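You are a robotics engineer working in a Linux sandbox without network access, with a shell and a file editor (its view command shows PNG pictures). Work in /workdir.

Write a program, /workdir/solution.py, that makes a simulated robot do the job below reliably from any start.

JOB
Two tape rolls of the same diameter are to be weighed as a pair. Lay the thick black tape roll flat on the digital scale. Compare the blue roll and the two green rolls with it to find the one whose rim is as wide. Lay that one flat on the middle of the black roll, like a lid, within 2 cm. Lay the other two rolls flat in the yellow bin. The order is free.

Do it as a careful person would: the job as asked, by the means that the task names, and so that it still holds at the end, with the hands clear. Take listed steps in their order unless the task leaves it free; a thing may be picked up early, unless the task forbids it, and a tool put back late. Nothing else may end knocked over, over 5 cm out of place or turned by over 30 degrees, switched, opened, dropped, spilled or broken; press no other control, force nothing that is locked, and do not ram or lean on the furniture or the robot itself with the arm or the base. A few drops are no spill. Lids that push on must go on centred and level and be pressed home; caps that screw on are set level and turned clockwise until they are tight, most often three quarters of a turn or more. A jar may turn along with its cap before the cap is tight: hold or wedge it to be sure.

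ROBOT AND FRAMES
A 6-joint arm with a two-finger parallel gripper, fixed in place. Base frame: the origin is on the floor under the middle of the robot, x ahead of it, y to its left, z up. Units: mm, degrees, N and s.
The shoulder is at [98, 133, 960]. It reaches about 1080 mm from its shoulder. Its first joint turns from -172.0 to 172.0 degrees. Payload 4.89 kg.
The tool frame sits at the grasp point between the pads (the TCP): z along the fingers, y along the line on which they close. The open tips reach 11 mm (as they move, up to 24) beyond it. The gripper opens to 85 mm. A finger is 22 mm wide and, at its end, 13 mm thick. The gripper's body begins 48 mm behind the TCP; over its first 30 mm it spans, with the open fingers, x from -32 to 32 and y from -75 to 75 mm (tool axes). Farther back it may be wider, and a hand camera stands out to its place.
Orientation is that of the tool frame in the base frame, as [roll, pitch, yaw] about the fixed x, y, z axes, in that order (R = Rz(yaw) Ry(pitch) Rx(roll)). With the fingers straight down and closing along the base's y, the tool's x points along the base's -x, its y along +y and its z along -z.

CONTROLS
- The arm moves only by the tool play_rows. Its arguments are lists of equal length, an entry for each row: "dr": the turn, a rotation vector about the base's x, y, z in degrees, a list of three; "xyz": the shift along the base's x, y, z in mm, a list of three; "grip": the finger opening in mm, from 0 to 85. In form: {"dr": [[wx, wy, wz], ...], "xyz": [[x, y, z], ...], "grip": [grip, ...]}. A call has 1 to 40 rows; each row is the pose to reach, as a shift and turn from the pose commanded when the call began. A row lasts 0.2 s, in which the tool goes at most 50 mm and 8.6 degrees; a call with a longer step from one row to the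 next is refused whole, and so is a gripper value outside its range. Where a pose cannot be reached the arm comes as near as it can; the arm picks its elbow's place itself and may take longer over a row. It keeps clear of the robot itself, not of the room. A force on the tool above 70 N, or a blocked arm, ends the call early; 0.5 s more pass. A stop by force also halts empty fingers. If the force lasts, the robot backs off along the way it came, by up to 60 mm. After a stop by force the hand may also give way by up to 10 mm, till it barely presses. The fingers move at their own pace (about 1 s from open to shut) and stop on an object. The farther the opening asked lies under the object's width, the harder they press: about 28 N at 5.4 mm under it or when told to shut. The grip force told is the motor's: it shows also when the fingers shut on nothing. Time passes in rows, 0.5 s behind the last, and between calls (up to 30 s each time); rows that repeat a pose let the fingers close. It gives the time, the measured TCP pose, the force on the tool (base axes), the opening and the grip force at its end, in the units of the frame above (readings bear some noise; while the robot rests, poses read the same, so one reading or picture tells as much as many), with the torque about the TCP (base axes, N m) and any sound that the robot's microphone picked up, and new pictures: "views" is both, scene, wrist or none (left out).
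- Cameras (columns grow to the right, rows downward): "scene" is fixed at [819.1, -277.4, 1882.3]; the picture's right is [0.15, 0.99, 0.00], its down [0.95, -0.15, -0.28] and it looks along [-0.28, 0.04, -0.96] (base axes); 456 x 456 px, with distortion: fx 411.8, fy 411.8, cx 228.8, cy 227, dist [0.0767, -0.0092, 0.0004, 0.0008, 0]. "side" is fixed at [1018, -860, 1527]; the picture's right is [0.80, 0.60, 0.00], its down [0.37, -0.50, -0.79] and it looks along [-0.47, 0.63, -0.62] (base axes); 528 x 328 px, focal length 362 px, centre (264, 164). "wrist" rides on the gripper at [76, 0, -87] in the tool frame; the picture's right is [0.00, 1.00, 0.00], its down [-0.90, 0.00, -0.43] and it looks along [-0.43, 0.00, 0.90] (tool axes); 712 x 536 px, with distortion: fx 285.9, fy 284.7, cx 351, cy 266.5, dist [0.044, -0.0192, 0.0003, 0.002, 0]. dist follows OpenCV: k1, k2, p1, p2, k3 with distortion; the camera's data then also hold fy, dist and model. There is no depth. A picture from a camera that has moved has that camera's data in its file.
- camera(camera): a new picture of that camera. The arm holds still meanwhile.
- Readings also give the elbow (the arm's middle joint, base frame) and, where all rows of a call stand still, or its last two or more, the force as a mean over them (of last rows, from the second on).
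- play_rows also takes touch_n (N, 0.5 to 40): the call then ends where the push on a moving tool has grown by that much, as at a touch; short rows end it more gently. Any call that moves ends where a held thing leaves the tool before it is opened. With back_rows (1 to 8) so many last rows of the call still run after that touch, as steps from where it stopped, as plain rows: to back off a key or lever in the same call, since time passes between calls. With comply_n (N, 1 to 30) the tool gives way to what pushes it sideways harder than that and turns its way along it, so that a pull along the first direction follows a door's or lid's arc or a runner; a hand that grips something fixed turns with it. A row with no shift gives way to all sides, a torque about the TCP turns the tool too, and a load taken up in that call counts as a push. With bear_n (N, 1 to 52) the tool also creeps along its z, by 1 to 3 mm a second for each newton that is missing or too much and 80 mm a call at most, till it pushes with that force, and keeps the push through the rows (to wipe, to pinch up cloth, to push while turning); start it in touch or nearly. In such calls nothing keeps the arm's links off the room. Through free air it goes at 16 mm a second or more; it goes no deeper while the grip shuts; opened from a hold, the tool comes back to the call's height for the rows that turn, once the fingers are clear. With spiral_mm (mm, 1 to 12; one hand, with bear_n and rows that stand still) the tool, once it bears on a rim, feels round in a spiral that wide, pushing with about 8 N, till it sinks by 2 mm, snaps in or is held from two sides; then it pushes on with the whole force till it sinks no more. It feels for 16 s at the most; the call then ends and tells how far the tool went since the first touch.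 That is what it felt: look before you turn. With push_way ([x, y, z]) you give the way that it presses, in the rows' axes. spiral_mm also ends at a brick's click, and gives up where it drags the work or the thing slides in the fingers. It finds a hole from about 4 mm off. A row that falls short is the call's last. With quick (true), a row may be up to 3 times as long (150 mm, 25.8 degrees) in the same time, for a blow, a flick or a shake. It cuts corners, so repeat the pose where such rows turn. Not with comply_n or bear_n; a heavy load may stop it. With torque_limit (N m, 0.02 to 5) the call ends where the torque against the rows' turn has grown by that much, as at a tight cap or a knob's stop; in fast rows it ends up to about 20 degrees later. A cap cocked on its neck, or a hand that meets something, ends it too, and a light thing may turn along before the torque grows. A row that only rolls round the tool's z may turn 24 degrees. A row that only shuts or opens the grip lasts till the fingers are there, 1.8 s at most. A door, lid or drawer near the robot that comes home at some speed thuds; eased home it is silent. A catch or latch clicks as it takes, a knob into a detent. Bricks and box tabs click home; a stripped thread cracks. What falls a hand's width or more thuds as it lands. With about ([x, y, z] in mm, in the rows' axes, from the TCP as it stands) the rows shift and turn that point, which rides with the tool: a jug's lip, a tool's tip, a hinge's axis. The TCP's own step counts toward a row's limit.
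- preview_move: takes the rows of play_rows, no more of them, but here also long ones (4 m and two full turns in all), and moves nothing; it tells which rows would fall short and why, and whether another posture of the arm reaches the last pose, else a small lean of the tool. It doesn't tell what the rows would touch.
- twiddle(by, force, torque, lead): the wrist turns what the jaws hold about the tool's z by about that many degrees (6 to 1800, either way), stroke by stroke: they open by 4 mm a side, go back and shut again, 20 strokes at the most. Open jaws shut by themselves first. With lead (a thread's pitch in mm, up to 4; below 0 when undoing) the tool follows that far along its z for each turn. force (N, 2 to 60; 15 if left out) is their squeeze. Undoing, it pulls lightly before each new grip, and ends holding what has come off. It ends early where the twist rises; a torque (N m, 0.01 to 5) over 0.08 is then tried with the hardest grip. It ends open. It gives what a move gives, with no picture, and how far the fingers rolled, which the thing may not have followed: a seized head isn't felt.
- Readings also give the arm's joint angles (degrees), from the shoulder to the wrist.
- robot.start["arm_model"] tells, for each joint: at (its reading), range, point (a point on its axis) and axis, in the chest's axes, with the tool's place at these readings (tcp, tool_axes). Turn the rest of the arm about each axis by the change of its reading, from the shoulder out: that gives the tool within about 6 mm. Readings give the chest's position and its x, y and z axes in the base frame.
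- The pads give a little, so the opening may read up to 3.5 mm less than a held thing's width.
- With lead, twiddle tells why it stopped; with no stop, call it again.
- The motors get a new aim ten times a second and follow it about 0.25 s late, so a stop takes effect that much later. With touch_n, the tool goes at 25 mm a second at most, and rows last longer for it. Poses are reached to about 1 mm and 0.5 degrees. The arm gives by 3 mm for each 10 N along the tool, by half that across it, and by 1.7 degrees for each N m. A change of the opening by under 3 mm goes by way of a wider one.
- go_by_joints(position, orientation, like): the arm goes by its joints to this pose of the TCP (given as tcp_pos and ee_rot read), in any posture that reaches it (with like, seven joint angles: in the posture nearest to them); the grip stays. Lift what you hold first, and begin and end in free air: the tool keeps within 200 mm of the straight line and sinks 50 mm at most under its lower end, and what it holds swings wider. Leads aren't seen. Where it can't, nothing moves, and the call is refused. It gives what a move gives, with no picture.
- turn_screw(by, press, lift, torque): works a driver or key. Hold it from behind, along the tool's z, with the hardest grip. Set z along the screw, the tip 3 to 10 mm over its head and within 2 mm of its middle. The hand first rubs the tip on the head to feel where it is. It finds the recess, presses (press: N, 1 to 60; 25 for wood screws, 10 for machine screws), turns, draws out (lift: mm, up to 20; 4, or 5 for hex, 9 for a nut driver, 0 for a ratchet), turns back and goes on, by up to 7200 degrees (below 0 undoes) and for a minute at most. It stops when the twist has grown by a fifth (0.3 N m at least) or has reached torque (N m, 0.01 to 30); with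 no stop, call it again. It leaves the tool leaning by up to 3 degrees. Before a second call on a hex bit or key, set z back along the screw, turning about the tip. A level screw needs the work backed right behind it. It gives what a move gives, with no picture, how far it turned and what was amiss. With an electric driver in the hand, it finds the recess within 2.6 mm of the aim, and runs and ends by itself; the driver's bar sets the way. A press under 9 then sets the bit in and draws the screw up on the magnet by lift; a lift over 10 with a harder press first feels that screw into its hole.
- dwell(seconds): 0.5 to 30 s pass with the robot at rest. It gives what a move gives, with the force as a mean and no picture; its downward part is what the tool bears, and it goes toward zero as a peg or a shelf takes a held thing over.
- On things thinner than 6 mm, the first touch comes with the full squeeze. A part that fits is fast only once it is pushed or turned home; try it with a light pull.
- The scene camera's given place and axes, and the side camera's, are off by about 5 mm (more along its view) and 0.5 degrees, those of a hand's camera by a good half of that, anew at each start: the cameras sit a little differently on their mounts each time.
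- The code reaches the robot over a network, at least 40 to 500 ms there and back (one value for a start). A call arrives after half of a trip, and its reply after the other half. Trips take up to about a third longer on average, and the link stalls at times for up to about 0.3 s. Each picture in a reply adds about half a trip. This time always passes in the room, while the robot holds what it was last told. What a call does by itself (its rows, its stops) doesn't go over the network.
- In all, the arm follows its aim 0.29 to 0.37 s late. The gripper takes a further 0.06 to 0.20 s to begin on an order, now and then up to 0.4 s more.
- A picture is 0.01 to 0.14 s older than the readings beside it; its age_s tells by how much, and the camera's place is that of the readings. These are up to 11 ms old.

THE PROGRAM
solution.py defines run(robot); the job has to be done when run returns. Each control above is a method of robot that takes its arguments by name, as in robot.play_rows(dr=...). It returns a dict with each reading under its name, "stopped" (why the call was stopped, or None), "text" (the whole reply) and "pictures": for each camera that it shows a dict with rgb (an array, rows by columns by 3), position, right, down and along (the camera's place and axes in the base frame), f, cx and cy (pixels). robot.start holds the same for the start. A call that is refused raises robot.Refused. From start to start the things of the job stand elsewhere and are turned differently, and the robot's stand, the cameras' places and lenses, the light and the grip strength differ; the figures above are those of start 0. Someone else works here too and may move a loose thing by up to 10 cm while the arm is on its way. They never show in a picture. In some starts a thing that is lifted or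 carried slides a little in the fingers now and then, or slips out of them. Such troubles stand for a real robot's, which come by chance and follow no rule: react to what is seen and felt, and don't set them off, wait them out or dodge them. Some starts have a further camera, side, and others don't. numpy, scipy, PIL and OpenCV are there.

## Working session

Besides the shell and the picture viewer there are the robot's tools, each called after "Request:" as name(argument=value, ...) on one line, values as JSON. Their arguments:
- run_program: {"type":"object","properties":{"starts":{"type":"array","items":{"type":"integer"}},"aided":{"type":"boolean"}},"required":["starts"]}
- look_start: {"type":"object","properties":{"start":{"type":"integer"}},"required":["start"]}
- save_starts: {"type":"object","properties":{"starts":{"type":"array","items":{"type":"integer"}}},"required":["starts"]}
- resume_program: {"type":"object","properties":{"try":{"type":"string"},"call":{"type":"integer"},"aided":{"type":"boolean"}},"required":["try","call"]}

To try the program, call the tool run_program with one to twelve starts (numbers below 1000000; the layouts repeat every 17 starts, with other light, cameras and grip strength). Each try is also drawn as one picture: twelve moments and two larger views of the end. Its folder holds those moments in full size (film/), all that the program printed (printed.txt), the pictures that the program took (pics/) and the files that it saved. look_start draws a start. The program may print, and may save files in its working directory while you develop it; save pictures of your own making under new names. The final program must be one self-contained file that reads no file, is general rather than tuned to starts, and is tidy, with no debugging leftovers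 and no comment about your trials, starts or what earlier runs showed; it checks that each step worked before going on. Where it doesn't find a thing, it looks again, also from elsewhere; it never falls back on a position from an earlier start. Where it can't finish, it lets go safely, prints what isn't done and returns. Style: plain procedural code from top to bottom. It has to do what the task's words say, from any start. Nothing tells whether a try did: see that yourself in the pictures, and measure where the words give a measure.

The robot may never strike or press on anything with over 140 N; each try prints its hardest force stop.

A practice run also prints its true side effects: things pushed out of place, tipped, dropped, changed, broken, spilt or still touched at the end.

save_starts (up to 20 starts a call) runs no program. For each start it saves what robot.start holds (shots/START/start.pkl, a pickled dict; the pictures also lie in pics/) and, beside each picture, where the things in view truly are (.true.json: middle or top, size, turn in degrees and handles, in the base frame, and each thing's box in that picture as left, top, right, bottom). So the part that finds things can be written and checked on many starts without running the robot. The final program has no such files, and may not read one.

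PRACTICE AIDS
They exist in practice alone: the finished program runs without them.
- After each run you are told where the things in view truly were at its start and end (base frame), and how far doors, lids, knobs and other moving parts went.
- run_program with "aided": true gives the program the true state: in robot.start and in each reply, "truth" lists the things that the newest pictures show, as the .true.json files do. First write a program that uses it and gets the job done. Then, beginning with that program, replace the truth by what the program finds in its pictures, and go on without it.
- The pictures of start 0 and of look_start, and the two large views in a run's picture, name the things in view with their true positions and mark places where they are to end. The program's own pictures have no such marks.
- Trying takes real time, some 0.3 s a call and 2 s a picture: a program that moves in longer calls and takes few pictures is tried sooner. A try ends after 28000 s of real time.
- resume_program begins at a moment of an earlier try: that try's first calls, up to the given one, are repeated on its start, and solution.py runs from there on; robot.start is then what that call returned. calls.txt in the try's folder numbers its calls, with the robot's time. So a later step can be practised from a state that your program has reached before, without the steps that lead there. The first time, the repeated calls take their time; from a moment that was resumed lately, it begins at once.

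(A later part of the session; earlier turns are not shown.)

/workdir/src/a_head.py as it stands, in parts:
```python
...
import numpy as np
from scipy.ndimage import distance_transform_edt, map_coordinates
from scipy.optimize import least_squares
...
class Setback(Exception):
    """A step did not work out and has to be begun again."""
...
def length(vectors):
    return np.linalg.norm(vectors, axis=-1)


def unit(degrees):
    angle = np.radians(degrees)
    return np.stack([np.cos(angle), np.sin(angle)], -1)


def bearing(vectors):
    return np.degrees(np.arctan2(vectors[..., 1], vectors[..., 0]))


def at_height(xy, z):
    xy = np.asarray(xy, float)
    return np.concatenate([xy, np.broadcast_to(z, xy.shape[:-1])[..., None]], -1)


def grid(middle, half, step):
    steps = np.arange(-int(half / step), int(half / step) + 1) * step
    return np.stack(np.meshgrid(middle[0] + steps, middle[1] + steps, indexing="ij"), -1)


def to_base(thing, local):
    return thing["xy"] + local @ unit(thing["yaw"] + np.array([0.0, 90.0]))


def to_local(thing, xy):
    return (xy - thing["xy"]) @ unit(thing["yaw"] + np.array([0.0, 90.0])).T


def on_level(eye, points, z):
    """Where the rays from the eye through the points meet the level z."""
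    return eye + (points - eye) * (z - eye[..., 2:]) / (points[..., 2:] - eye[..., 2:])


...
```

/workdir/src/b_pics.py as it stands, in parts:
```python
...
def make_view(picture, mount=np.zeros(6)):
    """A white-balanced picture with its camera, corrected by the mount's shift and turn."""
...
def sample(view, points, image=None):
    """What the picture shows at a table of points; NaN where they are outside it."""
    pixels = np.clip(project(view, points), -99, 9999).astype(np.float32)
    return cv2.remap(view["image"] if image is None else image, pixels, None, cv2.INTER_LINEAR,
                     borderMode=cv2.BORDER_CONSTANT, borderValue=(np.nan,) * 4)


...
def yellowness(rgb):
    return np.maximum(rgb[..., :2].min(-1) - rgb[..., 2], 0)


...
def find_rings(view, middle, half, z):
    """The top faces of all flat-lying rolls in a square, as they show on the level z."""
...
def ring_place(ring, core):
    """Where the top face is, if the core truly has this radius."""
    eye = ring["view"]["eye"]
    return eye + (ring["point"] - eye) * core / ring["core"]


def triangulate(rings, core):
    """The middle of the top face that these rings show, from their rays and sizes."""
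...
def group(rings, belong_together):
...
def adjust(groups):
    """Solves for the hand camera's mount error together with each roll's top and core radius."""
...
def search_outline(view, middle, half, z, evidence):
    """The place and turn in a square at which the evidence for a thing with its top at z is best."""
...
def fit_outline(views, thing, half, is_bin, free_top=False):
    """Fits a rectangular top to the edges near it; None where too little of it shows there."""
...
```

```bash
cd /workdir && cat > src/c_arm.py <<'E'
# ---------------------------------------------------------------- the arm

def tool_axes(yaw, lean):
    """The tool's x, y and z as columns."""
    yaw, lean = np.broadcast_arrays(yaw, lean)
    heading, tilt = unit(yaw), unit(lean)
    x = at_height(heading * tilt[..., :1], tilt[..., 1])
    z = at_height(heading * tilt[..., 1:], -tilt[..., 0])
    return np.stack([x, np.cross(z, x), z], -1)


def make_arm(robot):
    """The arm's state, with the lengths of its links taken from its model."""
    model = robot.start["arm_model"]
    points, axes = np.array(model["point"]), np.array(model["axis"])
    arm = {"robot": robot, "mount": np.zeros(6), "grip": OPEN, "bench": ROUGH_BENCH, "hold": None,
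           "root": points[0] + robot.start["chest position"],
           "span": length(np.cross(points[[3, 4]] - points[[1, 3]], axes[1])).sum(),
           "aside": (points[5] - points[0]) @ axes[1],
           "wrist": length(np.cross(points[6] - points[5], axes[6])),
           "hand": (model["tcp"] - points[5]) @ axes[6]}
    take_readings(arm, robot.start)
    arm["home"] = (arm["tcp"], arm["yaw"], arm["lean"])
    return arm


def take_readings(arm, reply):
    turn = Rotation.from_euler("xyz", reply["ee_rot"], degrees=True)
    side = turn.as_matrix()[:, 0]
    wound = reply["joint angles"][0] + 180 - reply["joint angles"][-1]
    arm.update(tcp=np.array(reply["tcp_pos"], float), turn=turn, width=reply["grip_width"],
               yaw=wound + (bearing(side) - wound + 180) % 360 - 180, lean=np.degrees(np.arcsin(side[2])))


def posture(arm, tcp, yaw, lean):
    """How far the arm is stretched (1: straight) and how far its last joint is rolled."""
    along = tool_axes(yaw, lean)[..., 2]
    wrist = tcp - arm["hand"] * along - arm["root"]
    swing = bearing(wrist) - np.degrees(np.arcsin(np.minimum(arm["aside"] / length(wrist[..., :2]), 1)))
    shoulder = at_height(unit(swing + 90), 0.0)
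    link = np.cross(along, shoulder)
    forearm_end = wrist - arm["wrist"] * link / length(link)[..., None] - arm["aside"] * shoulder
    return length(forearm_end) / arm["span"], swing + 180 - yaw


def reachable(arm, tcp, yaw, lean):
    stretch, roll = posture(arm, tcp, yaw, lean)
    return (stretch < 0.99) & (stretch > 0.35) & (np.abs(roll) < 162)


def pulled_in(arm, tcp, yaw, lean):
    """The nearest place toward the robot that the arm reaches."""
    places = tcp - np.arange(0.0, 400)[:, None] * at_height(unit(bearing(tcp - arm["root"])), 0.0)
    return places[np.argmax(posture(arm, places, yaw, lean)[0] < 0.992)]


def play(arm, poses, **options):
    """Runs through poses of (tcp, yaw, lean) in one call and returns the reply."""
    turns = [Rotation.from_matrix(tool_axes(yaw, lean)) * arm["turn"].inv() for _, yaw, lean in poses]
    reply = arm["robot"].play_rows(dr=[turn.as_rotvec(degrees=True).tolist() for turn in turns],
                                   xyz=[(tcp - arm["tcp"]).tolist() for tcp, _, _ in poses],
                                   grip=[float(arm["grip"])] * len(poses), **options)
    take_readings(arm, reply)
    return reply


def move(arm, tcp, yaw=None, lean=None):
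    """Goes straight through free air, starting and stopping gently."""
    start = np.r_[arm["tcp"], arm["yaw"], arm["lean"]]
    way = np.r_[tcp, arm["yaw"] if yaw is None else yaw, arm["lean"] if lean is None else lean] - start
    step, turn = (30.0, 6.5) if arm["hold"] else (42.0, 7.5)
    rows = 1.5 * max(length(way[:3]) / step, length(way[3:]) / turn) + 1
    legs = int(np.ceil(rows / 32))
    for leg in range(legs):
        share = np.linspace(0, 1, int(np.ceil(rows / legs)) + 1)[1:]
        states = start + way * (leg + np.r_[share * share * (3 - 2 * share), 1])[:, None] / legs
        reply = play(arm, [(pulled_in(arm, state[:3], *state[3:]), *state[3:]) for state in states])
        if reply["stopped"]:
            raise Setback("a move was stopped: " + reply["stopped"])


def rise(arm):
    """Goes straight up until hand and load pass over everything on the bench."""
    below = 25.0 if arm["hold"] is None else max(25.0, -(arm["turn"].apply(arm["hold"]["top"])[2] - arm["hold"]["height"]))
    z = arm["bench"] + CARRY_HEIGHT + below
    if arm["tcp"][2] < z - 5:
        move(arm, at_height(arm["tcp"][:2], z))
    return z


def travel(arm, tcp, yaw, lean):
    """Goes to the place, or to over it if it lies lower than the height for carrying."""
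    z = rise(arm)
    move(arm, at_height(tcp[:2], max(tcp[2], z)), yaw, lean)


def feel(arm, tcp, yaw, lean, step, force):
    """Goes straight to the place, but stops at a touch; tells whether it was stopped."""
    rows = int(np.clip(length(tcp - arm["tcp"]) / step, 2, 38))
    places = np.linspace(arm["tcp"], tcp, rows + 1)[1:]
    reply = play(arm, [(pulled_in(arm, place, yaw, lean), yaw, lean) for place in places], touch_n=force)
    return bool(reply["stopped"])


def set_grip(arm, opening):
    arm["grip"] = float(np.clip(opening, 0, OPEN))
    still = [[0.0, 0.0, 0.0]] * 3
    take_readings(arm, arm["robot"].play_rows(dr=still, xyz=still, grip=[arm["grip"]] * 3))


def hand_view(arm):
    return make_view(arm["robot"].camera(camera="wrist")["pictures"]["wrist"], arm["mount"])


def scene_view(arm):
    return make_view(arm["robot"].camera(camera="scene")["pictures"]["scene"])


def look_at(arm, spot, offset=(0.0, 0.0), height=330.0, yaw=None):
    """Brings the hand camera over the spot, shifted by the offset, and takes a picture of it."""
    spot = at_height(spot[:2], arm["bench"])
    yaws, leans, pulls = np.meshgrid(np.arange(-100.0, 380, 10), np.arange(0.0, 36, 5), np.arange(0.0, 500, 20))
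    inward = -unit(bearing(spot - arm["root"]))
    eyes = at_height(spot[:2] + offset + pulls[..., None] * inward, spot[2] + height)
    axes = tool_axes(yaws, leans)
    places = eyes - axes @ CAMERA_PLACE
    seen = np.einsum("...i,...ij->...j", spot - eyes, axes) @ CAMERA_AXES.T
    across, down = (np.degrees(np.arctan2(seen[..., k], seen[..., 2])) for k in (0, 1))
    cost = (np.abs(yaws - (arm["yaw"] if yaw is None else yaw)) / 40 + pulls / 15
            + ((down + 17) / 7) ** 2 + (across / 25) ** 2)
    cost[~reachable(arm, places, yaws, leans)] = np.inf
    best = np.unravel_index(cost.argmin(), cost.shape)
    travel(arm, places[best], yaws[best], leans[best])
    return hand_view(arm)


def look_around(arm, spot):
    """Three pictures of the spot, from different sides."""
    inward = bearing(arm["root"][:2] - spot[:2])
    return [look_at(arm, spot, 95 * unit(inward + turn)) for turn in (0.0, 110.0, -110.0)]


E
cat > src/d_world.py <<'E'
# ---------------------------------------------------------------- knowing where things are

def aim_point(view, z):
    return on_level(view["eye"], view["eye"] + view["axes"][2], z)[:2]


def overview(arm):
    """A picture from the scene camera, with the arm out of its way."""
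    travel(arm, *arm["home"])
    return scene_view(arm)


def sweep_spots(arm, middle):
    """Spots from which the hand camera covers the work area, the nearest to the middle first."""
    spots = grid(middle, 440, 220).reshape(-1, 2)
    spots = spots[np.abs(length(spots - arm["root"][:2]) - 720) < 260]
    return spots[np.argsort(length(spots - middle))][:10]


def find_station(arm, world, name, view=None):
    """Finds the bin or the scale: first roughly, then from close above."""
    is_bin = name == "bin"
    half, height, evidence = (BIN_RIM, BIN_HEIGHT, bin_evidence) if is_bin else (SCALE_TOP, SCALE_HEIGHT, scale_evidence)
    z = arm["bench"] + height
    searches = itertools.chain(
        [(view, world["middle"], 600)] if view else [],
        ((overview(arm), world["middle"], 600) for _ in range(1)),
        ((look_at(arm, spot, height=480), spot, 330) for spot in sweep_spots(arm, world["middle"])))
    for wide_view, middle, reach in searches:
        rough = search_outline(wide_view, middle, reach, z, evidence)
        if rough["score"] < 0.72:
            continue
        views = [look_at(arm, rough["xy"], side * unit(rough["yaw"] + 90), 380) for side in (-45, 45)]
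        near = search_outline(views[0], rough["xy"], 210, z, evidence)
        for guess in ([near] if near["score"] > 0.8 else []) + [rough]:
            thing = fit_outline(views, guess, half, is_bin, free_top=is_bin)
            if thing:
                world[name] = thing
                return views
    raise Setback(f"the {name} is not found")


def pick_out(groups):
    """Of the groups seen from two places or more, the last seen for each roll of the job."""
    groups = sorted((g for g in groups if len(g) >= 2), key=lambda g: (-g[-1]["when"], -len(g)))
    return [g for colour in dict.fromkeys(COLOURS)
            for g in [g for g in groups if g[0]["colour"] == colour][:COLOURS.count(colour)]]


def survey(arm, world):
    """Finds and measures everything, and corrects the hand camera's mount on the way."""
    level = ROUGH_BENCH + 25
    scene = make_view(arm["robot"].start["pictures"]["scene"])
    world["middle"] = aim_point(scene, level)
    spots = [ring["point"][:2] for ring in find_rings(scene, world["middle"], 650, level) if ring["cover"] > 0.6]
    middle = np.mean(spots, axis=0) if spots else world["middle"]
    inward = bearing(arm["root"][:2] - middle)
    rings = []

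    def note(view, spot):
        when = 1 + max((ring["when"] for ring in rings), default=0)
        rings.extend(dict(ring, when=when) for ring in find_rings(view, spot, 400, level) if ring["cover"] > 0.6)
        return group(rings, lambda a, b: length(a["point"] - b["point"]) < 15 + 1.2 * a["core"])

    for turn, shift in ((100, 100), (10, 120), (-60, -100), (-140, 110), (-140, -130)):
        groups = note(look_at(arm, middle, shift * unit(inward + turn), 390, inward + turn), middle)
    for spot in itertools.chain(spots, sweep_spots(arm, world["middle"])):
        sure = [g for g in pick_out(groups) if len(g) >= 3]
        if len(sure) == len(COLOURS):
            break
        if all(length(g[-1]["point"][:2] - spot) > 45 for g in sure):
            for view in look_around(arm, spot):
                groups = note(view, spot)
    groups = pick_out(groups)
    if len(groups) < len(COLOURS):
        raise Setback("not all four rolls are found")

    mount, tops, misfit = adjust(groups)
    arm["mount"] = arm["mount"] + mount
    world["rolls"] = []
    for rings_of_roll, top in zip(groups, tops):
        rim = top[3] * np.nanmedian([ring["rim"] / ring["core"] for ring in rings_of_roll])
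        world["rolls"].append({"colour": rings_of_roll[0]["colour"], "top": top[:3], "core": top[3], "rim": rim})
    print("DEBUG mount", mount.round(2), [len(g) for g in groups], misfit.max().round(2))

    arm["bench"] = tops[:, 2].min() - 20
    find_station(arm, world, "bin", scene)
    arm["bench"] = world["bin"]["top"] - BIN_HEIGHT
    find_station(arm, world, "scale", scene)
    for roll in world["rolls"]:
        roll["height"] = roll["top"][2] - arm["bench"]


def sightings(views, roll, spot, half):
    """The tops of all rolls like this one that the views show near the spot, the nearest first."""
    rings = [ring for view in views for ring in find_rings(view, spot, half, roll["top"][2])
             if ring["colour"] == roll["colour"] and abs(ring_place(ring, roll["core"])[2] - roll["top"][2]) < 110]
    groups = group(rings, lambda a, b: length(ring_place(a, roll["core"]) - ring_place(b, roll["core"])) < 16)
    tops = [triangulate(g, roll["core"]) for g in groups]
    return sorted(tops, key=lambda top: length(top[:2] - spot[:2]))


def in_bin(world, xy):
    return bool((np.abs(to_local(world["bin"], xy[:2])) < BIN_INSIDE).all())


def locate(arm, world, roll):
    """Looks for the roll where it was, then all over the bench; returns close pictures of it."""
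    twins = [other["top"] for other in world["rolls"] if other is not roll and other["colour"] == roll["colour"]]

    def candidates(views, spot, half):
        return [top for top in sightings(views, roll, spot, half) if all(length(top - twin) > 30 for twin in twins)]

    def leads():
        yield roll["top"]
        yield from candidates([overview(arm)], world["middle"], 650)
        for spot in sweep_spots(arm, roll["top"][:2]):
            yield from candidates([look_at(arm, spot, height=420)], spot, 330)

    for spot in leads():
        for _ in range(3):
            views = look_around(arm, spot)
            tops = candidates(views, spot, 200)
            if not tops:
                break
            roll["top"] = tops[0]
            if length(tops[0][:2] - spot[:2]) < 30:
                return views
            spot = tops[0]
    raise Setback(f"the {roll['colour']} roll is not found")


E
cat > src/e_plan.py <<'E'
# ---------------------------------------------------------------- room for the hand

def tip_reach(opening):
    """How far the finger tips reach beyond the TCP."""
    return np.interp(opening, [20, 40, 62, 85], [24, 22, 18, 11])


def hand_points(*openings):
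    """Points on the fingers, links, body and camera, in the tool frame."""
    boxes = [((-19, 19), (45, 75), (-95, -34)), ((-32, 32), (0, 42), (-98, -48)), ((-38, 38), (0, 28), (-160, -98)),
             ((-54, -31), (0, 17), (-121, -82)), ((62, 98), (0, 14), (-114, -92)), ((78, 88), (0, 14), (-92, -82))]
    for opening in openings:
        inner, tip = opening / 2, tip_reach(opening)
        boxes += [((-11, 11), (inner, inner + 13), (tip - 38, tip)),
                  ((-18, 18), (inner, min(inner + 32, 75)), (-48, tip - 38))]
    points = [point for box in boxes for point in itertools.product(
        *[np.linspace(low, high, int((high - low) / 16) + 2) for low, high in box])]
    return np.r_[points, np.multiply(points, [1, -1, 1])]


def bin_clearance(world, points):
    """The distance of each point from the bin's walls."""
    local = np.abs(to_local(world["bin"], points[..., :2]))
    beside = np.maximum((BIN_INSIDE - local).min(-1), (local - BIN_RIM).max(-1))
    above = points[..., 2] - world["bin"]["top"]
    return np.where(above > 0, np.hypot(above, np.maximum(beside, 0)), beside)


def roll_clearance(roll, points):
    beside = length(points[..., :2] - roll["top"][:2]) - roll["rim"]
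    above = points[..., 2] - roll["top"][2]
    return np.where(above > 0, np.hypot(above, np.maximum(beside, 0)), beside)


def map_clutter(arm, views, roll):
    """Distances to whatever stands around the roll: all space is taken that no view sees bare bench through."""
    step = 4.0
    cells = grid(roll["top"], 150, step)
    levels = arm["bench"] + np.arange(4, 180, step)
    taken = np.ones(cells.shape[:2] + levels.shape, bool)
    for view in views:
        rgb = view["image"]
        bench = np.nanpercentile(sample(view, at_height(cells, arm["bench"])).min(-1), 70)
        bare = (rgb.min(-1) > 0.62 * bench) & (np.ptp(rgb, axis=-1) < 0.2 * rgb.max(-1))
        solid = ~bare & (yellowness(rgb) < 0.3 * rgb.max(-1))
        solid = cv2.morphologyEx(solid.astype(np.float32), cv2.MORPH_CLOSE, np.ones((11, 11)))
        for k, z in enumerate(levels):
            taken[..., k] &= ~(sample(view, at_height(cells, z), solid) < 0.3)
    taken[length(cells - roll["top"][:2]) < roll["rim"] + 7] = False
    taken = np.maximum.accumulate(taken[..., ::-1], axis=-1)[..., ::-1]
    taken[0, 0, 0] = True
    return {"corner": np.r_[cells[0, 0], levels[0]], "step": step, "taken": taken,
            "distance": distance_transform_edt(~taken) * step - step / 2}


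def clutter_clearance(clutter, points):
    cells = np.moveaxis((points - clutter["corner"]) / clutter["step"], -1, 0)
    return map_coordinates(clutter["distance"], cells, order=1, mode="nearest")


def make_hold(roll, lean, side):
    """A grip on the roll: across it (side 0), or on its wall with one finger in the hole (side 1 or -1)."""
    hole = roll["core"] - CARDBOARD + 0.0
    width = roll["rim"] - hole + 1.5 if side else 2 * roll["rim"]
    cos, sin = unit(lean)
    depth = min(roll["height"] - 3.5 - 11 * abs(sin), 30.0)
    contact = np.array([0.0, side * (roll["rim"] - width / 2), tip_reach(width) - depth / 2 / cos])
    return {"top": contact + np.array([sin, 0.0, -cos]) * depth / 2, "lean": lean, "width": width,
            "height": roll["height"], "rim": roll["rim"]}


def plan_grip(arm, world, roll, clutter, lean_costs):
    """The grip and yaw that leave the hand the most room, at a lean that suits the goal."""
    yaws = np.arange(-100.0, 380, 5)
    best = (-np.inf, None, None)
    for lean, side in itertools.product(lean_costs, (0,) if 2 * roll["rim"] + 16 < OPEN else (1, -1)):
        hold = make_hold(roll, lean, side)
        axes = tool_axes(yaws, lean)
        places = roll["top"] - axes @ hold["top"]
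        hand = hand_points(hold["width"], min(hold["width"] + 18, OPEN))
        points = places[:, None] + hand @ axes.transpose(0, 2, 1)
        room = np.minimum(clutter_clearance(clutter, points), bin_clearance(world, points)).min(1)
        score = np.minimum(room, 13) + 0.1 * np.minimum(room, 40) - lean_costs[lean] - np.abs(yaws - arm["yaw"]) / 150
        score[~(reachable(arm, places, yaws, lean) & reachable(arm, places + [0, 0, 85], yaws, lean))] = -np.inf
        if score.max() > best[0]:
            best = (score.max(), hold, yaws[score.argmax()], room[score.argmax()])
    if best[1] is None:
        raise Setback(f"the {roll['colour']} roll is out of reach")
    print("DEBUG grip", roll["colour"], "lean", best[1]["lean"], "yaw", best[2], "room %.1f" % best[3])
    return best[1], best[2]


def plan_on_top(arm, world, hold, top):
    """The yaw for laying the held roll down with its top at this place."""
    yaws = np.arange(-100.0, 380, 5)
    axes = tool_axes(yaws, hold["lean"])
    places = top - axes @ hold["top"]
    points = places[:, None] + hand_points(hold["width"] + 18) @ axes.transpose(0, 2, 1)
    score = np.minimum(bin_clearance(world, points).min(1), 30) - np.abs(yaws - arm["yaw"]) / 40
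    score[~(reachable(arm, places, yaws, hold["lean"]) & reachable(arm, places + [0, 0, 85], yaws, hold["lean"]))] = -np.inf
    return yaws[score.argmax()]


def plan_in_bin(arm, world, hold, inside, leave_room):
    """The place and yaw in the bin with the most room, sparing some for a next roll if need be."""
    box = world["bin"]
    local = grid((0, 0), BIN_INSIDE[1], 3.0).reshape(-1, 2)
    edge = (BIN_INSIDE - np.abs(local)).min(1) - hold["rim"]
    spots = at_height(to_base(box, local[edge > 2]), arm["bench"] + BIN_FLOOR + hold["height"])
    hand = hand_points(hold["width"], hold["width"] + 9)
    options = []
    for yaw in box["yaw"] % 180 + np.add.outer([-180, 0, 180, 360], np.arange(-40, 41, 10)).ravel():
        axes = tool_axes(yaw, hold["lean"])
        places = spots - axes @ hold["top"]
        fits = reachable(arm, places, yaw, hold["lean"]) & reachable(arm, places + [0, 0, 120], yaw, hold["lean"])
        points = places[fits, None] + hand @ axes.T
        room = np.minimum(bin_clearance(world, points).min(1), edge[edge > 2][fits])
        for other in inside:
            gap = length(spots[fits, :2] - other["top"][:2]) - other["rim"] - hold["rim"]
            room = np.minimum(room, np.minimum(gap, roll_clearance(other, points).min(1)))
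        fingers = points[:, np.argsort(-hand[:, 2])[:24]]
        options += [option for option in zip(room, spots[fits], itertools.repeat(yaw), fingers) if option[0] > 1]
    if not options:
        return None
    room, tops, yaws, fingers = (np.array(column) for column in zip(*options))
    score = room.copy()
    if leave_room:
        for top in np.unique(tops, axis=0):
            first = {"top": top, "rim": hold["rim"]}
            gap = np.minimum(length(tops - top) - 2 * hold["rim"], roll_clearance(first, fingers).min(1))
            here = (tops == top).all(1)
            score[here] = np.minimum(room[here], np.minimum(room, gap).max() - 1)
    best = np.argmax(score + 0.1 * room - np.abs(yaws - arm["yaw"]) / 200)
    print("DEBUG bin", to_local(box, tops[best, :2]).round(), "yaw %.0f room %.1f pair %.1f" % (yaws[best], room[best], score[best]))
    return tops[best], yaws[best]


E
cat > src/f_job.py <<'E'
# ---------------------------------------------------------------- handling a roll

BIN_LEANS = {14: 0, 11: 0.3, 17: 0.6, 8: 1.5, 20: 2.5, 5: 7, 24: 7}
STACK_LEANS = {0: 0, 8: 1, -8: 1, 16: 2, 24: 4, 32: 6}


def pick_up(arm, world, roll, lean_costs):
    views = locate(arm, world, roll)
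    clutter = map_clutter(arm, views, roll)
    hold, yaw = plan_grip(arm, world, roll, clutter, lean_costs)
    lean = hold["lean"]
    axes = tool_axes(yaw, lean)
    arm["grip"] = min(hold["width"] + 18, OPEN)
    tcp = roll["top"] - axes @ hold["top"]
    travel(arm, tcp, yaw, lean)
    feel(arm, tcp + [0, 0, 55], yaw, lean, 10, 5)
    view = hand_view(arm)
    print("DEBUG hover", [(top - roll["top"]).round(1) for top in sightings([view], roll, roll["top"], 130)])
    if feel(arm, tcp, yaw, lean, 4, 4):
        raise Setback("touched")
    print("DEBUG at grip", (arm["tcp"] - tcp).round(1))
    set_grip(arm, 0)
    print("DEBUG width", arm["width"], hold["width"])
    arm["hold"] = hold
    rise(arm)
    hand_view(arm)


def lay_down(arm, roll, top, yaw):
    hold = arm["hold"]
    lean = hold["lean"]
    tcp = top - tool_axes(yaw, lean) @ hold["top"]
    travel(arm, tcp, yaw, lean)
    hand_view(arm)
    print("DEBUG over", (arm["tcp"] - tcp).round(1), arm["width"])
    if not feel(arm, tcp + [0, 0, 8], yaw, lean, 5, 4):
        feel(arm, tcp - [0, 0, 8], yaw, lean, 1.2, 2.5)
    print("DEBUG down", (arm["tcp"] - tcp).round(1))
    set_grip(arm, hold["width"] + 9)
    arm["hold"] = None
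    roll["top"] = top
    rise(arm)
    arm["grip"] = OPEN


def run(robot):
    warnings.simplefilter("ignore")
    arm, world = make_arm(robot), {}
    survey(arm, world)
    print("DEBUG", arm["bench"], [(r["colour"], r["top"].round(1), round(r["rim"], 1), round(r["height"], 1)) for r in world["rolls"]], world["bin"], world["scale"])
    black, *others = world["rolls"]
    others.sort(key=lambda roll: abs(roll["rim"] - black["rim"]))
    lid, *rest = others
    inside = []
    for roll in rest:
        pick_up(arm, world, roll, BIN_LEANS)
        lay_down(arm, roll, *plan_in_bin(arm, world, arm["hold"], inside, not inside))
        inside.append(roll)
    pick_up(arm, world, black, STACK_LEANS)
    top = at_height(to_base(world["scale"], SCALE_PAN), world["scale"]["top"] + black["height"])
    lay_down(arm, black, top, plan_on_top(arm, world, arm["hold"], top))
    pick_up(arm, world, lid, STACK_LEANS)
    top = black["top"] + [0, 0, lid["height"]]
    lay_down(arm, lid, top, plan_on_top(arm, world, arm["hold"], top))
    look_at(arm, top)
    look_at(arm, world["bin"]["xy"])
    travel(arm, *arm["home"])
E
cat > dev/wrap.py <<'E'


# ======== development wrapper
import sys as _sys, time as _time, traceback as _tb, builtins as _b
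_log = None
def print(*a, **k):
    t = " ".join(str(x) for x in a)
    _log.write(t + "\n"); _log.flush()
    if not t.startswith("DEBUG") and not t.startswith("#"): _b.print(t)
class _Spy:
    def __init__(s, r): s.r = r; s.start = r.start; s.Refused = r.Refused; s.n = 0; s.seen = {}
    def __getattr__(s, name):
        def call(**k):
            o = getattr(s.r, name)(**k); s.n += 1
            if name == "play_rows":
                print("#", s.n, "t%.0f" % o["clock"], len(k["xyz"]), "rows g%.0f" % k["grip"][-1], "touch" if "touch_n" in k else "", o["tcp_pos"], "w", o["grip_width"], "F", o["wrist_force"], "M", o["moment"], o["stopped"] or "",
                      [l for l in o["text"].split("\n") if l.split(":")[0] not in ("clock","tcp_pos","ee_rot","wrist_force","moment","grip_width","grasp_force","joint angles","elbow","chest position","chest axes","mean force","joints allow a turn about the tool's z of","truth")] or "")
            else: print("#", s.n, name, k)
            if o.get("truth") and o.get("pictures"):
                print("#   truth", [(t["name"][:4], t.get("centre", t.get("top")), t.get("tilt")) for t in o["truth"] if "tape" in t["name"] or t["name"] in ("done bin", "digital scale pan")])
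            return o
        return call
_run = run
def run(robot):
    global _log
    _log = open("log.txt", "w"); t = _time.time()
    try: _run(_Spy(robot))
    except Exception: print(_tb.format_exc()[-700:])
    print("DEBUG real %.0f cpu %.0f" % (_time.time() - t, _time.process_time()))
E
cat > mk.sh <<'E'
#!/bin/bash
cd /workdir
if [ "$1" = final ]; then cat src/[a-z]_*.py | grep -v '"DEBUG' > solution.py; else cat src/[a-z]_*.py dev/wrap.py > solution.py; fi
python3 -m py_compile solution.py
E
chmod +x mk.sh; ./mk.sh
```

```text
(no output)
```

Request:
run_program(starts=[0], aided=true)

```text
start 0: the program ran to its end; ended at 109 s after 33 calls; force stops 0; side effects: none; picture: runs/004_start0/film.png
truly, at the start (base frame, mm): duct tape middle [508.0, -224.0, 874.0], turned 28.0 degrees; digital scale pan top [416.0, -373.0, 868.0], turned -135.0 degrees; masking tape middle [680.0, 24.0, 862.0], turned -33.0 degrees; insulating tape middle [805.0, -208.0, 859.0], turned -162.0 degrees; done bin top [591.0, -527.0, 854.0], turned 45.0 degrees; insulating tape middle [865.0, -427.0, 859.0], turned -127.0 degrees
truly, at the end (base frame, mm): duct tape middle [508.0, -224.0, 874.0], turned 28.0 degrees; digital scale pan top [416.0, -373.0, 868.0], turned -135.0 degrees; masking tape middle [680.0, 24.0, 862.0], turned -33.0 degrees; insulating tape middle [672.0, -391.0, 859.0], turned -161.0 degrees; done bin top [591.0, -527.0, 854.0], turned 45.0 degrees; insulating tape middle [865.0, -427.0, 859.0], turned -127.0 degrees; finished parts bin middle [591.0, -527.0, 905.0], turned 45.0 degrees; marker plate middle [736.0, -516.0, 851.0], turned -43.0 degrees; marker plate middle [764.0, -544.0, 851.0], turned -40.0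 degrees; date stamp middle [796.0, -385.0, 891.0], turned -135.0 degrees; marker plate middle [789.0, -463.0, 851.0], turned -49.0 degrees; marker plate middle [817.0, -491.0, 851.0], turned -46.0 degrees; digital scale middle [403.0, -360.0, 859.0], turned -135.0 degrees; pre-inked stamp middle [757.0, -290.0, 889.0], turned -135.0 degrees; PRINT key middle [747.0, -712.0, 908.0], slid to -0.0 (shut 0.0, open 3.0); printer lid middle [837.0, -660.0, 920.0], turned to -0.0 degrees (shut 0.0, open 88.0)
truly, parts that move: printer lid turns from 0 (shut) to 88 (open) degrees: -0 at the start, -0 to -0 on the way, -0 at the end; digital scale tare button slides from 0 (shut) to 2 (open) mm: -0 at the start, -0 to -0 on the way, -0 at the end; PRINT key slides from 0 (shut) to 3 (open) mm: -0 at the start, -0 to -0 on the way, -0 at the end; printer's switch turns from 0 (shut) to 90 (open) degrees: 0 at the start, 0 to 0 on the way, 0 at the end
lution.py", line 843, in run
    lay_down(arm, roll, *plan_in_bin(arm, world, arm["hold"], inside, not inside))
    ~~~~~~~~^^^^^^^^^^^^^^^^^^^^^^^^^^^^^^^^^^^^^^^^^^^^^^^^^^^^^^^^^^^^^^^^^^^^^^
  File "solution.py", line 819, in lay_down
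    travel(arm, tcp, yaw, lean)
    ~~~~~~^^^^^^^^^^^^^^^^^^^^^
  File "solution.py", line 469, in travel
    move(arm, at_height(tcp[:2], max(tcp[2], z)), yaw, lean)
    ~~~~^^^^^^^^^^^^^^^^^^^^^^^^^^^^^^^^^^^^^^^^^^^^^^^^^^^^
  File "solution.py", line 454, in move
    raise Setback("a move was stopped: " + reply["stopped"])
<run_path>.Setback: a move was stopped: stopped in row 18: the held thing left the tool; the commanded pose is now the measured one
```

```bash
cd /workdir && cut -c1-260 runs/004_start0/log.txt | grep -v '#   truth' | head -48 | tail -34
```

```text
# 14 camera {'camera': 'wrist'}
# 15 t49 11 rows g85  [315.4, -356.6, 1124.8] w 85.1 F [-0.7, -0.4, -0.6] M [-0.02, -0.01, 0.0]  
# 16 camera {'camera': 'wrist'}
# 17 t52 6 rows g85  [370.8, -423.6, 1131.6] w 85.1 F [0.3, 0.4, -0.1] M [0.01, -0.02, -0.02]  
# 18 camera {'camera': 'wrist'}
DEBUG 844.4475713301333 [('black', array([ 508.8, -223.2,  897.8]), np.float64(57.2), np.float64(53.3)), ('blue', array([679.5,  24.6, 875.2]), np.float64(55.6), np.float64(30.7)), ('green', array([ 805.1, -206.4,  868.6]), np.float64(30.7), np.float64(24.1)),
# 19 t57 16 rows g85  [673.8, -195.8, 1067.0] w 85.1 F [-0.6, 0.0, 0.7] M [-0.02, -0.01, -0.01]  
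# 20 camera {'camera': 'wrist'}
# 21 t60 8 rows g85  [764.6, -318.9, 1070.7] w 85.1 F [0.3, -0.6, 0.1] M [0.0, -0.01, -0.02]  
# 22 camera {'camera': 'wrist'}
# 23 t64 8 rows g85  [789.3, -154.2, 1087.7] w 85.1 F [-0.1, -0.4, 0.9] M [-0.01, -0.01, -0.01]  
# 24 camera {'camera': 'wrist'}
DEBUG grip green lean 14 yaw 250.0 room 11.2
# 25 t72 25 rows g79  [797.7, -179.5, 1046.1] w 79.4 F [-0.4, -0.4, -0.1] M [-0.04, -0.01, 0.0]  
# 26 t78 25 rows g79  [805.3, -205.3, 1003.9] w 79.4 F [0.9, -0.1, 0.6] M [0.03, 0.01, 0.01]  
# 27 t82 8 rows g79 touch [806.1, -204.2, 923.7] w 79.4 F [-0.2, -1.6, 0.0] M [0.0, -0.01, 0.0]  
# 28 camera {'camera': 'wrist'}
DEBUG hover [array([ 0.4,  0.4, -0.5])]
# 29 t86 13 rows g79 touch [805.9, -205.0, 867.8] w 79.4 F [1.2, 0.5, 0.9] M [0.0, 0.02, -0.03]  
DEBUG at grip [ 0.1 -0.3 -0.2]
# 30 t89 3 rows g0  [806.0, -204.9, 870.8] w 61.2 F [-1.6, -0.2, 6.8] M [0.05, 0.08, -0.02]  
DEBUG width 61.2 61.495369122216694
# 31 t91 9 rows g0  [805.4, -204.5, 1000.8] w 61.2 F [-0.4, -0.8, -0.4] M [0.03, -0.01, 0.01]  
# 32 camera {'camera': 'wrist'}
DEBUG bin [-27.  27.] yaw 225 room 11.5 pair 11.5
# 33 t108 23 rows g0  [600.7, -471.8, 1003.7] w 0.2 F [0.1, -0.2, 0.5] M [0.07, -0.01, 0.0] stopped in row 18: the held thing left the tool; the commanded pose is now the measured one ['heard: thud', 'stopped in row 18: the held thing left the tool; the comman
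lution.py", line 843, in run
    lay_down(arm, roll, *plan_in_bin(arm, world, arm["hold"], inside, not inside))
    ~~~~~~~~^^^^^^^^^^^^^^^^^^^^^^^^^^^^^^^^^^^^^^^^^^^^^^^^^^^^^^^^^^^^^^^^^^^^^^
  File "solution.py", line 819, in lay_down
    travel(arm, tcp, yaw, lean)
    ~~~~~~^^^^^^^^^^^^^^^^^^^^^
  File "solution.py", line 469, in travel
    move(arm, at_height(tcp[:2], max(tcp[2], z)), yaw, lean)
```

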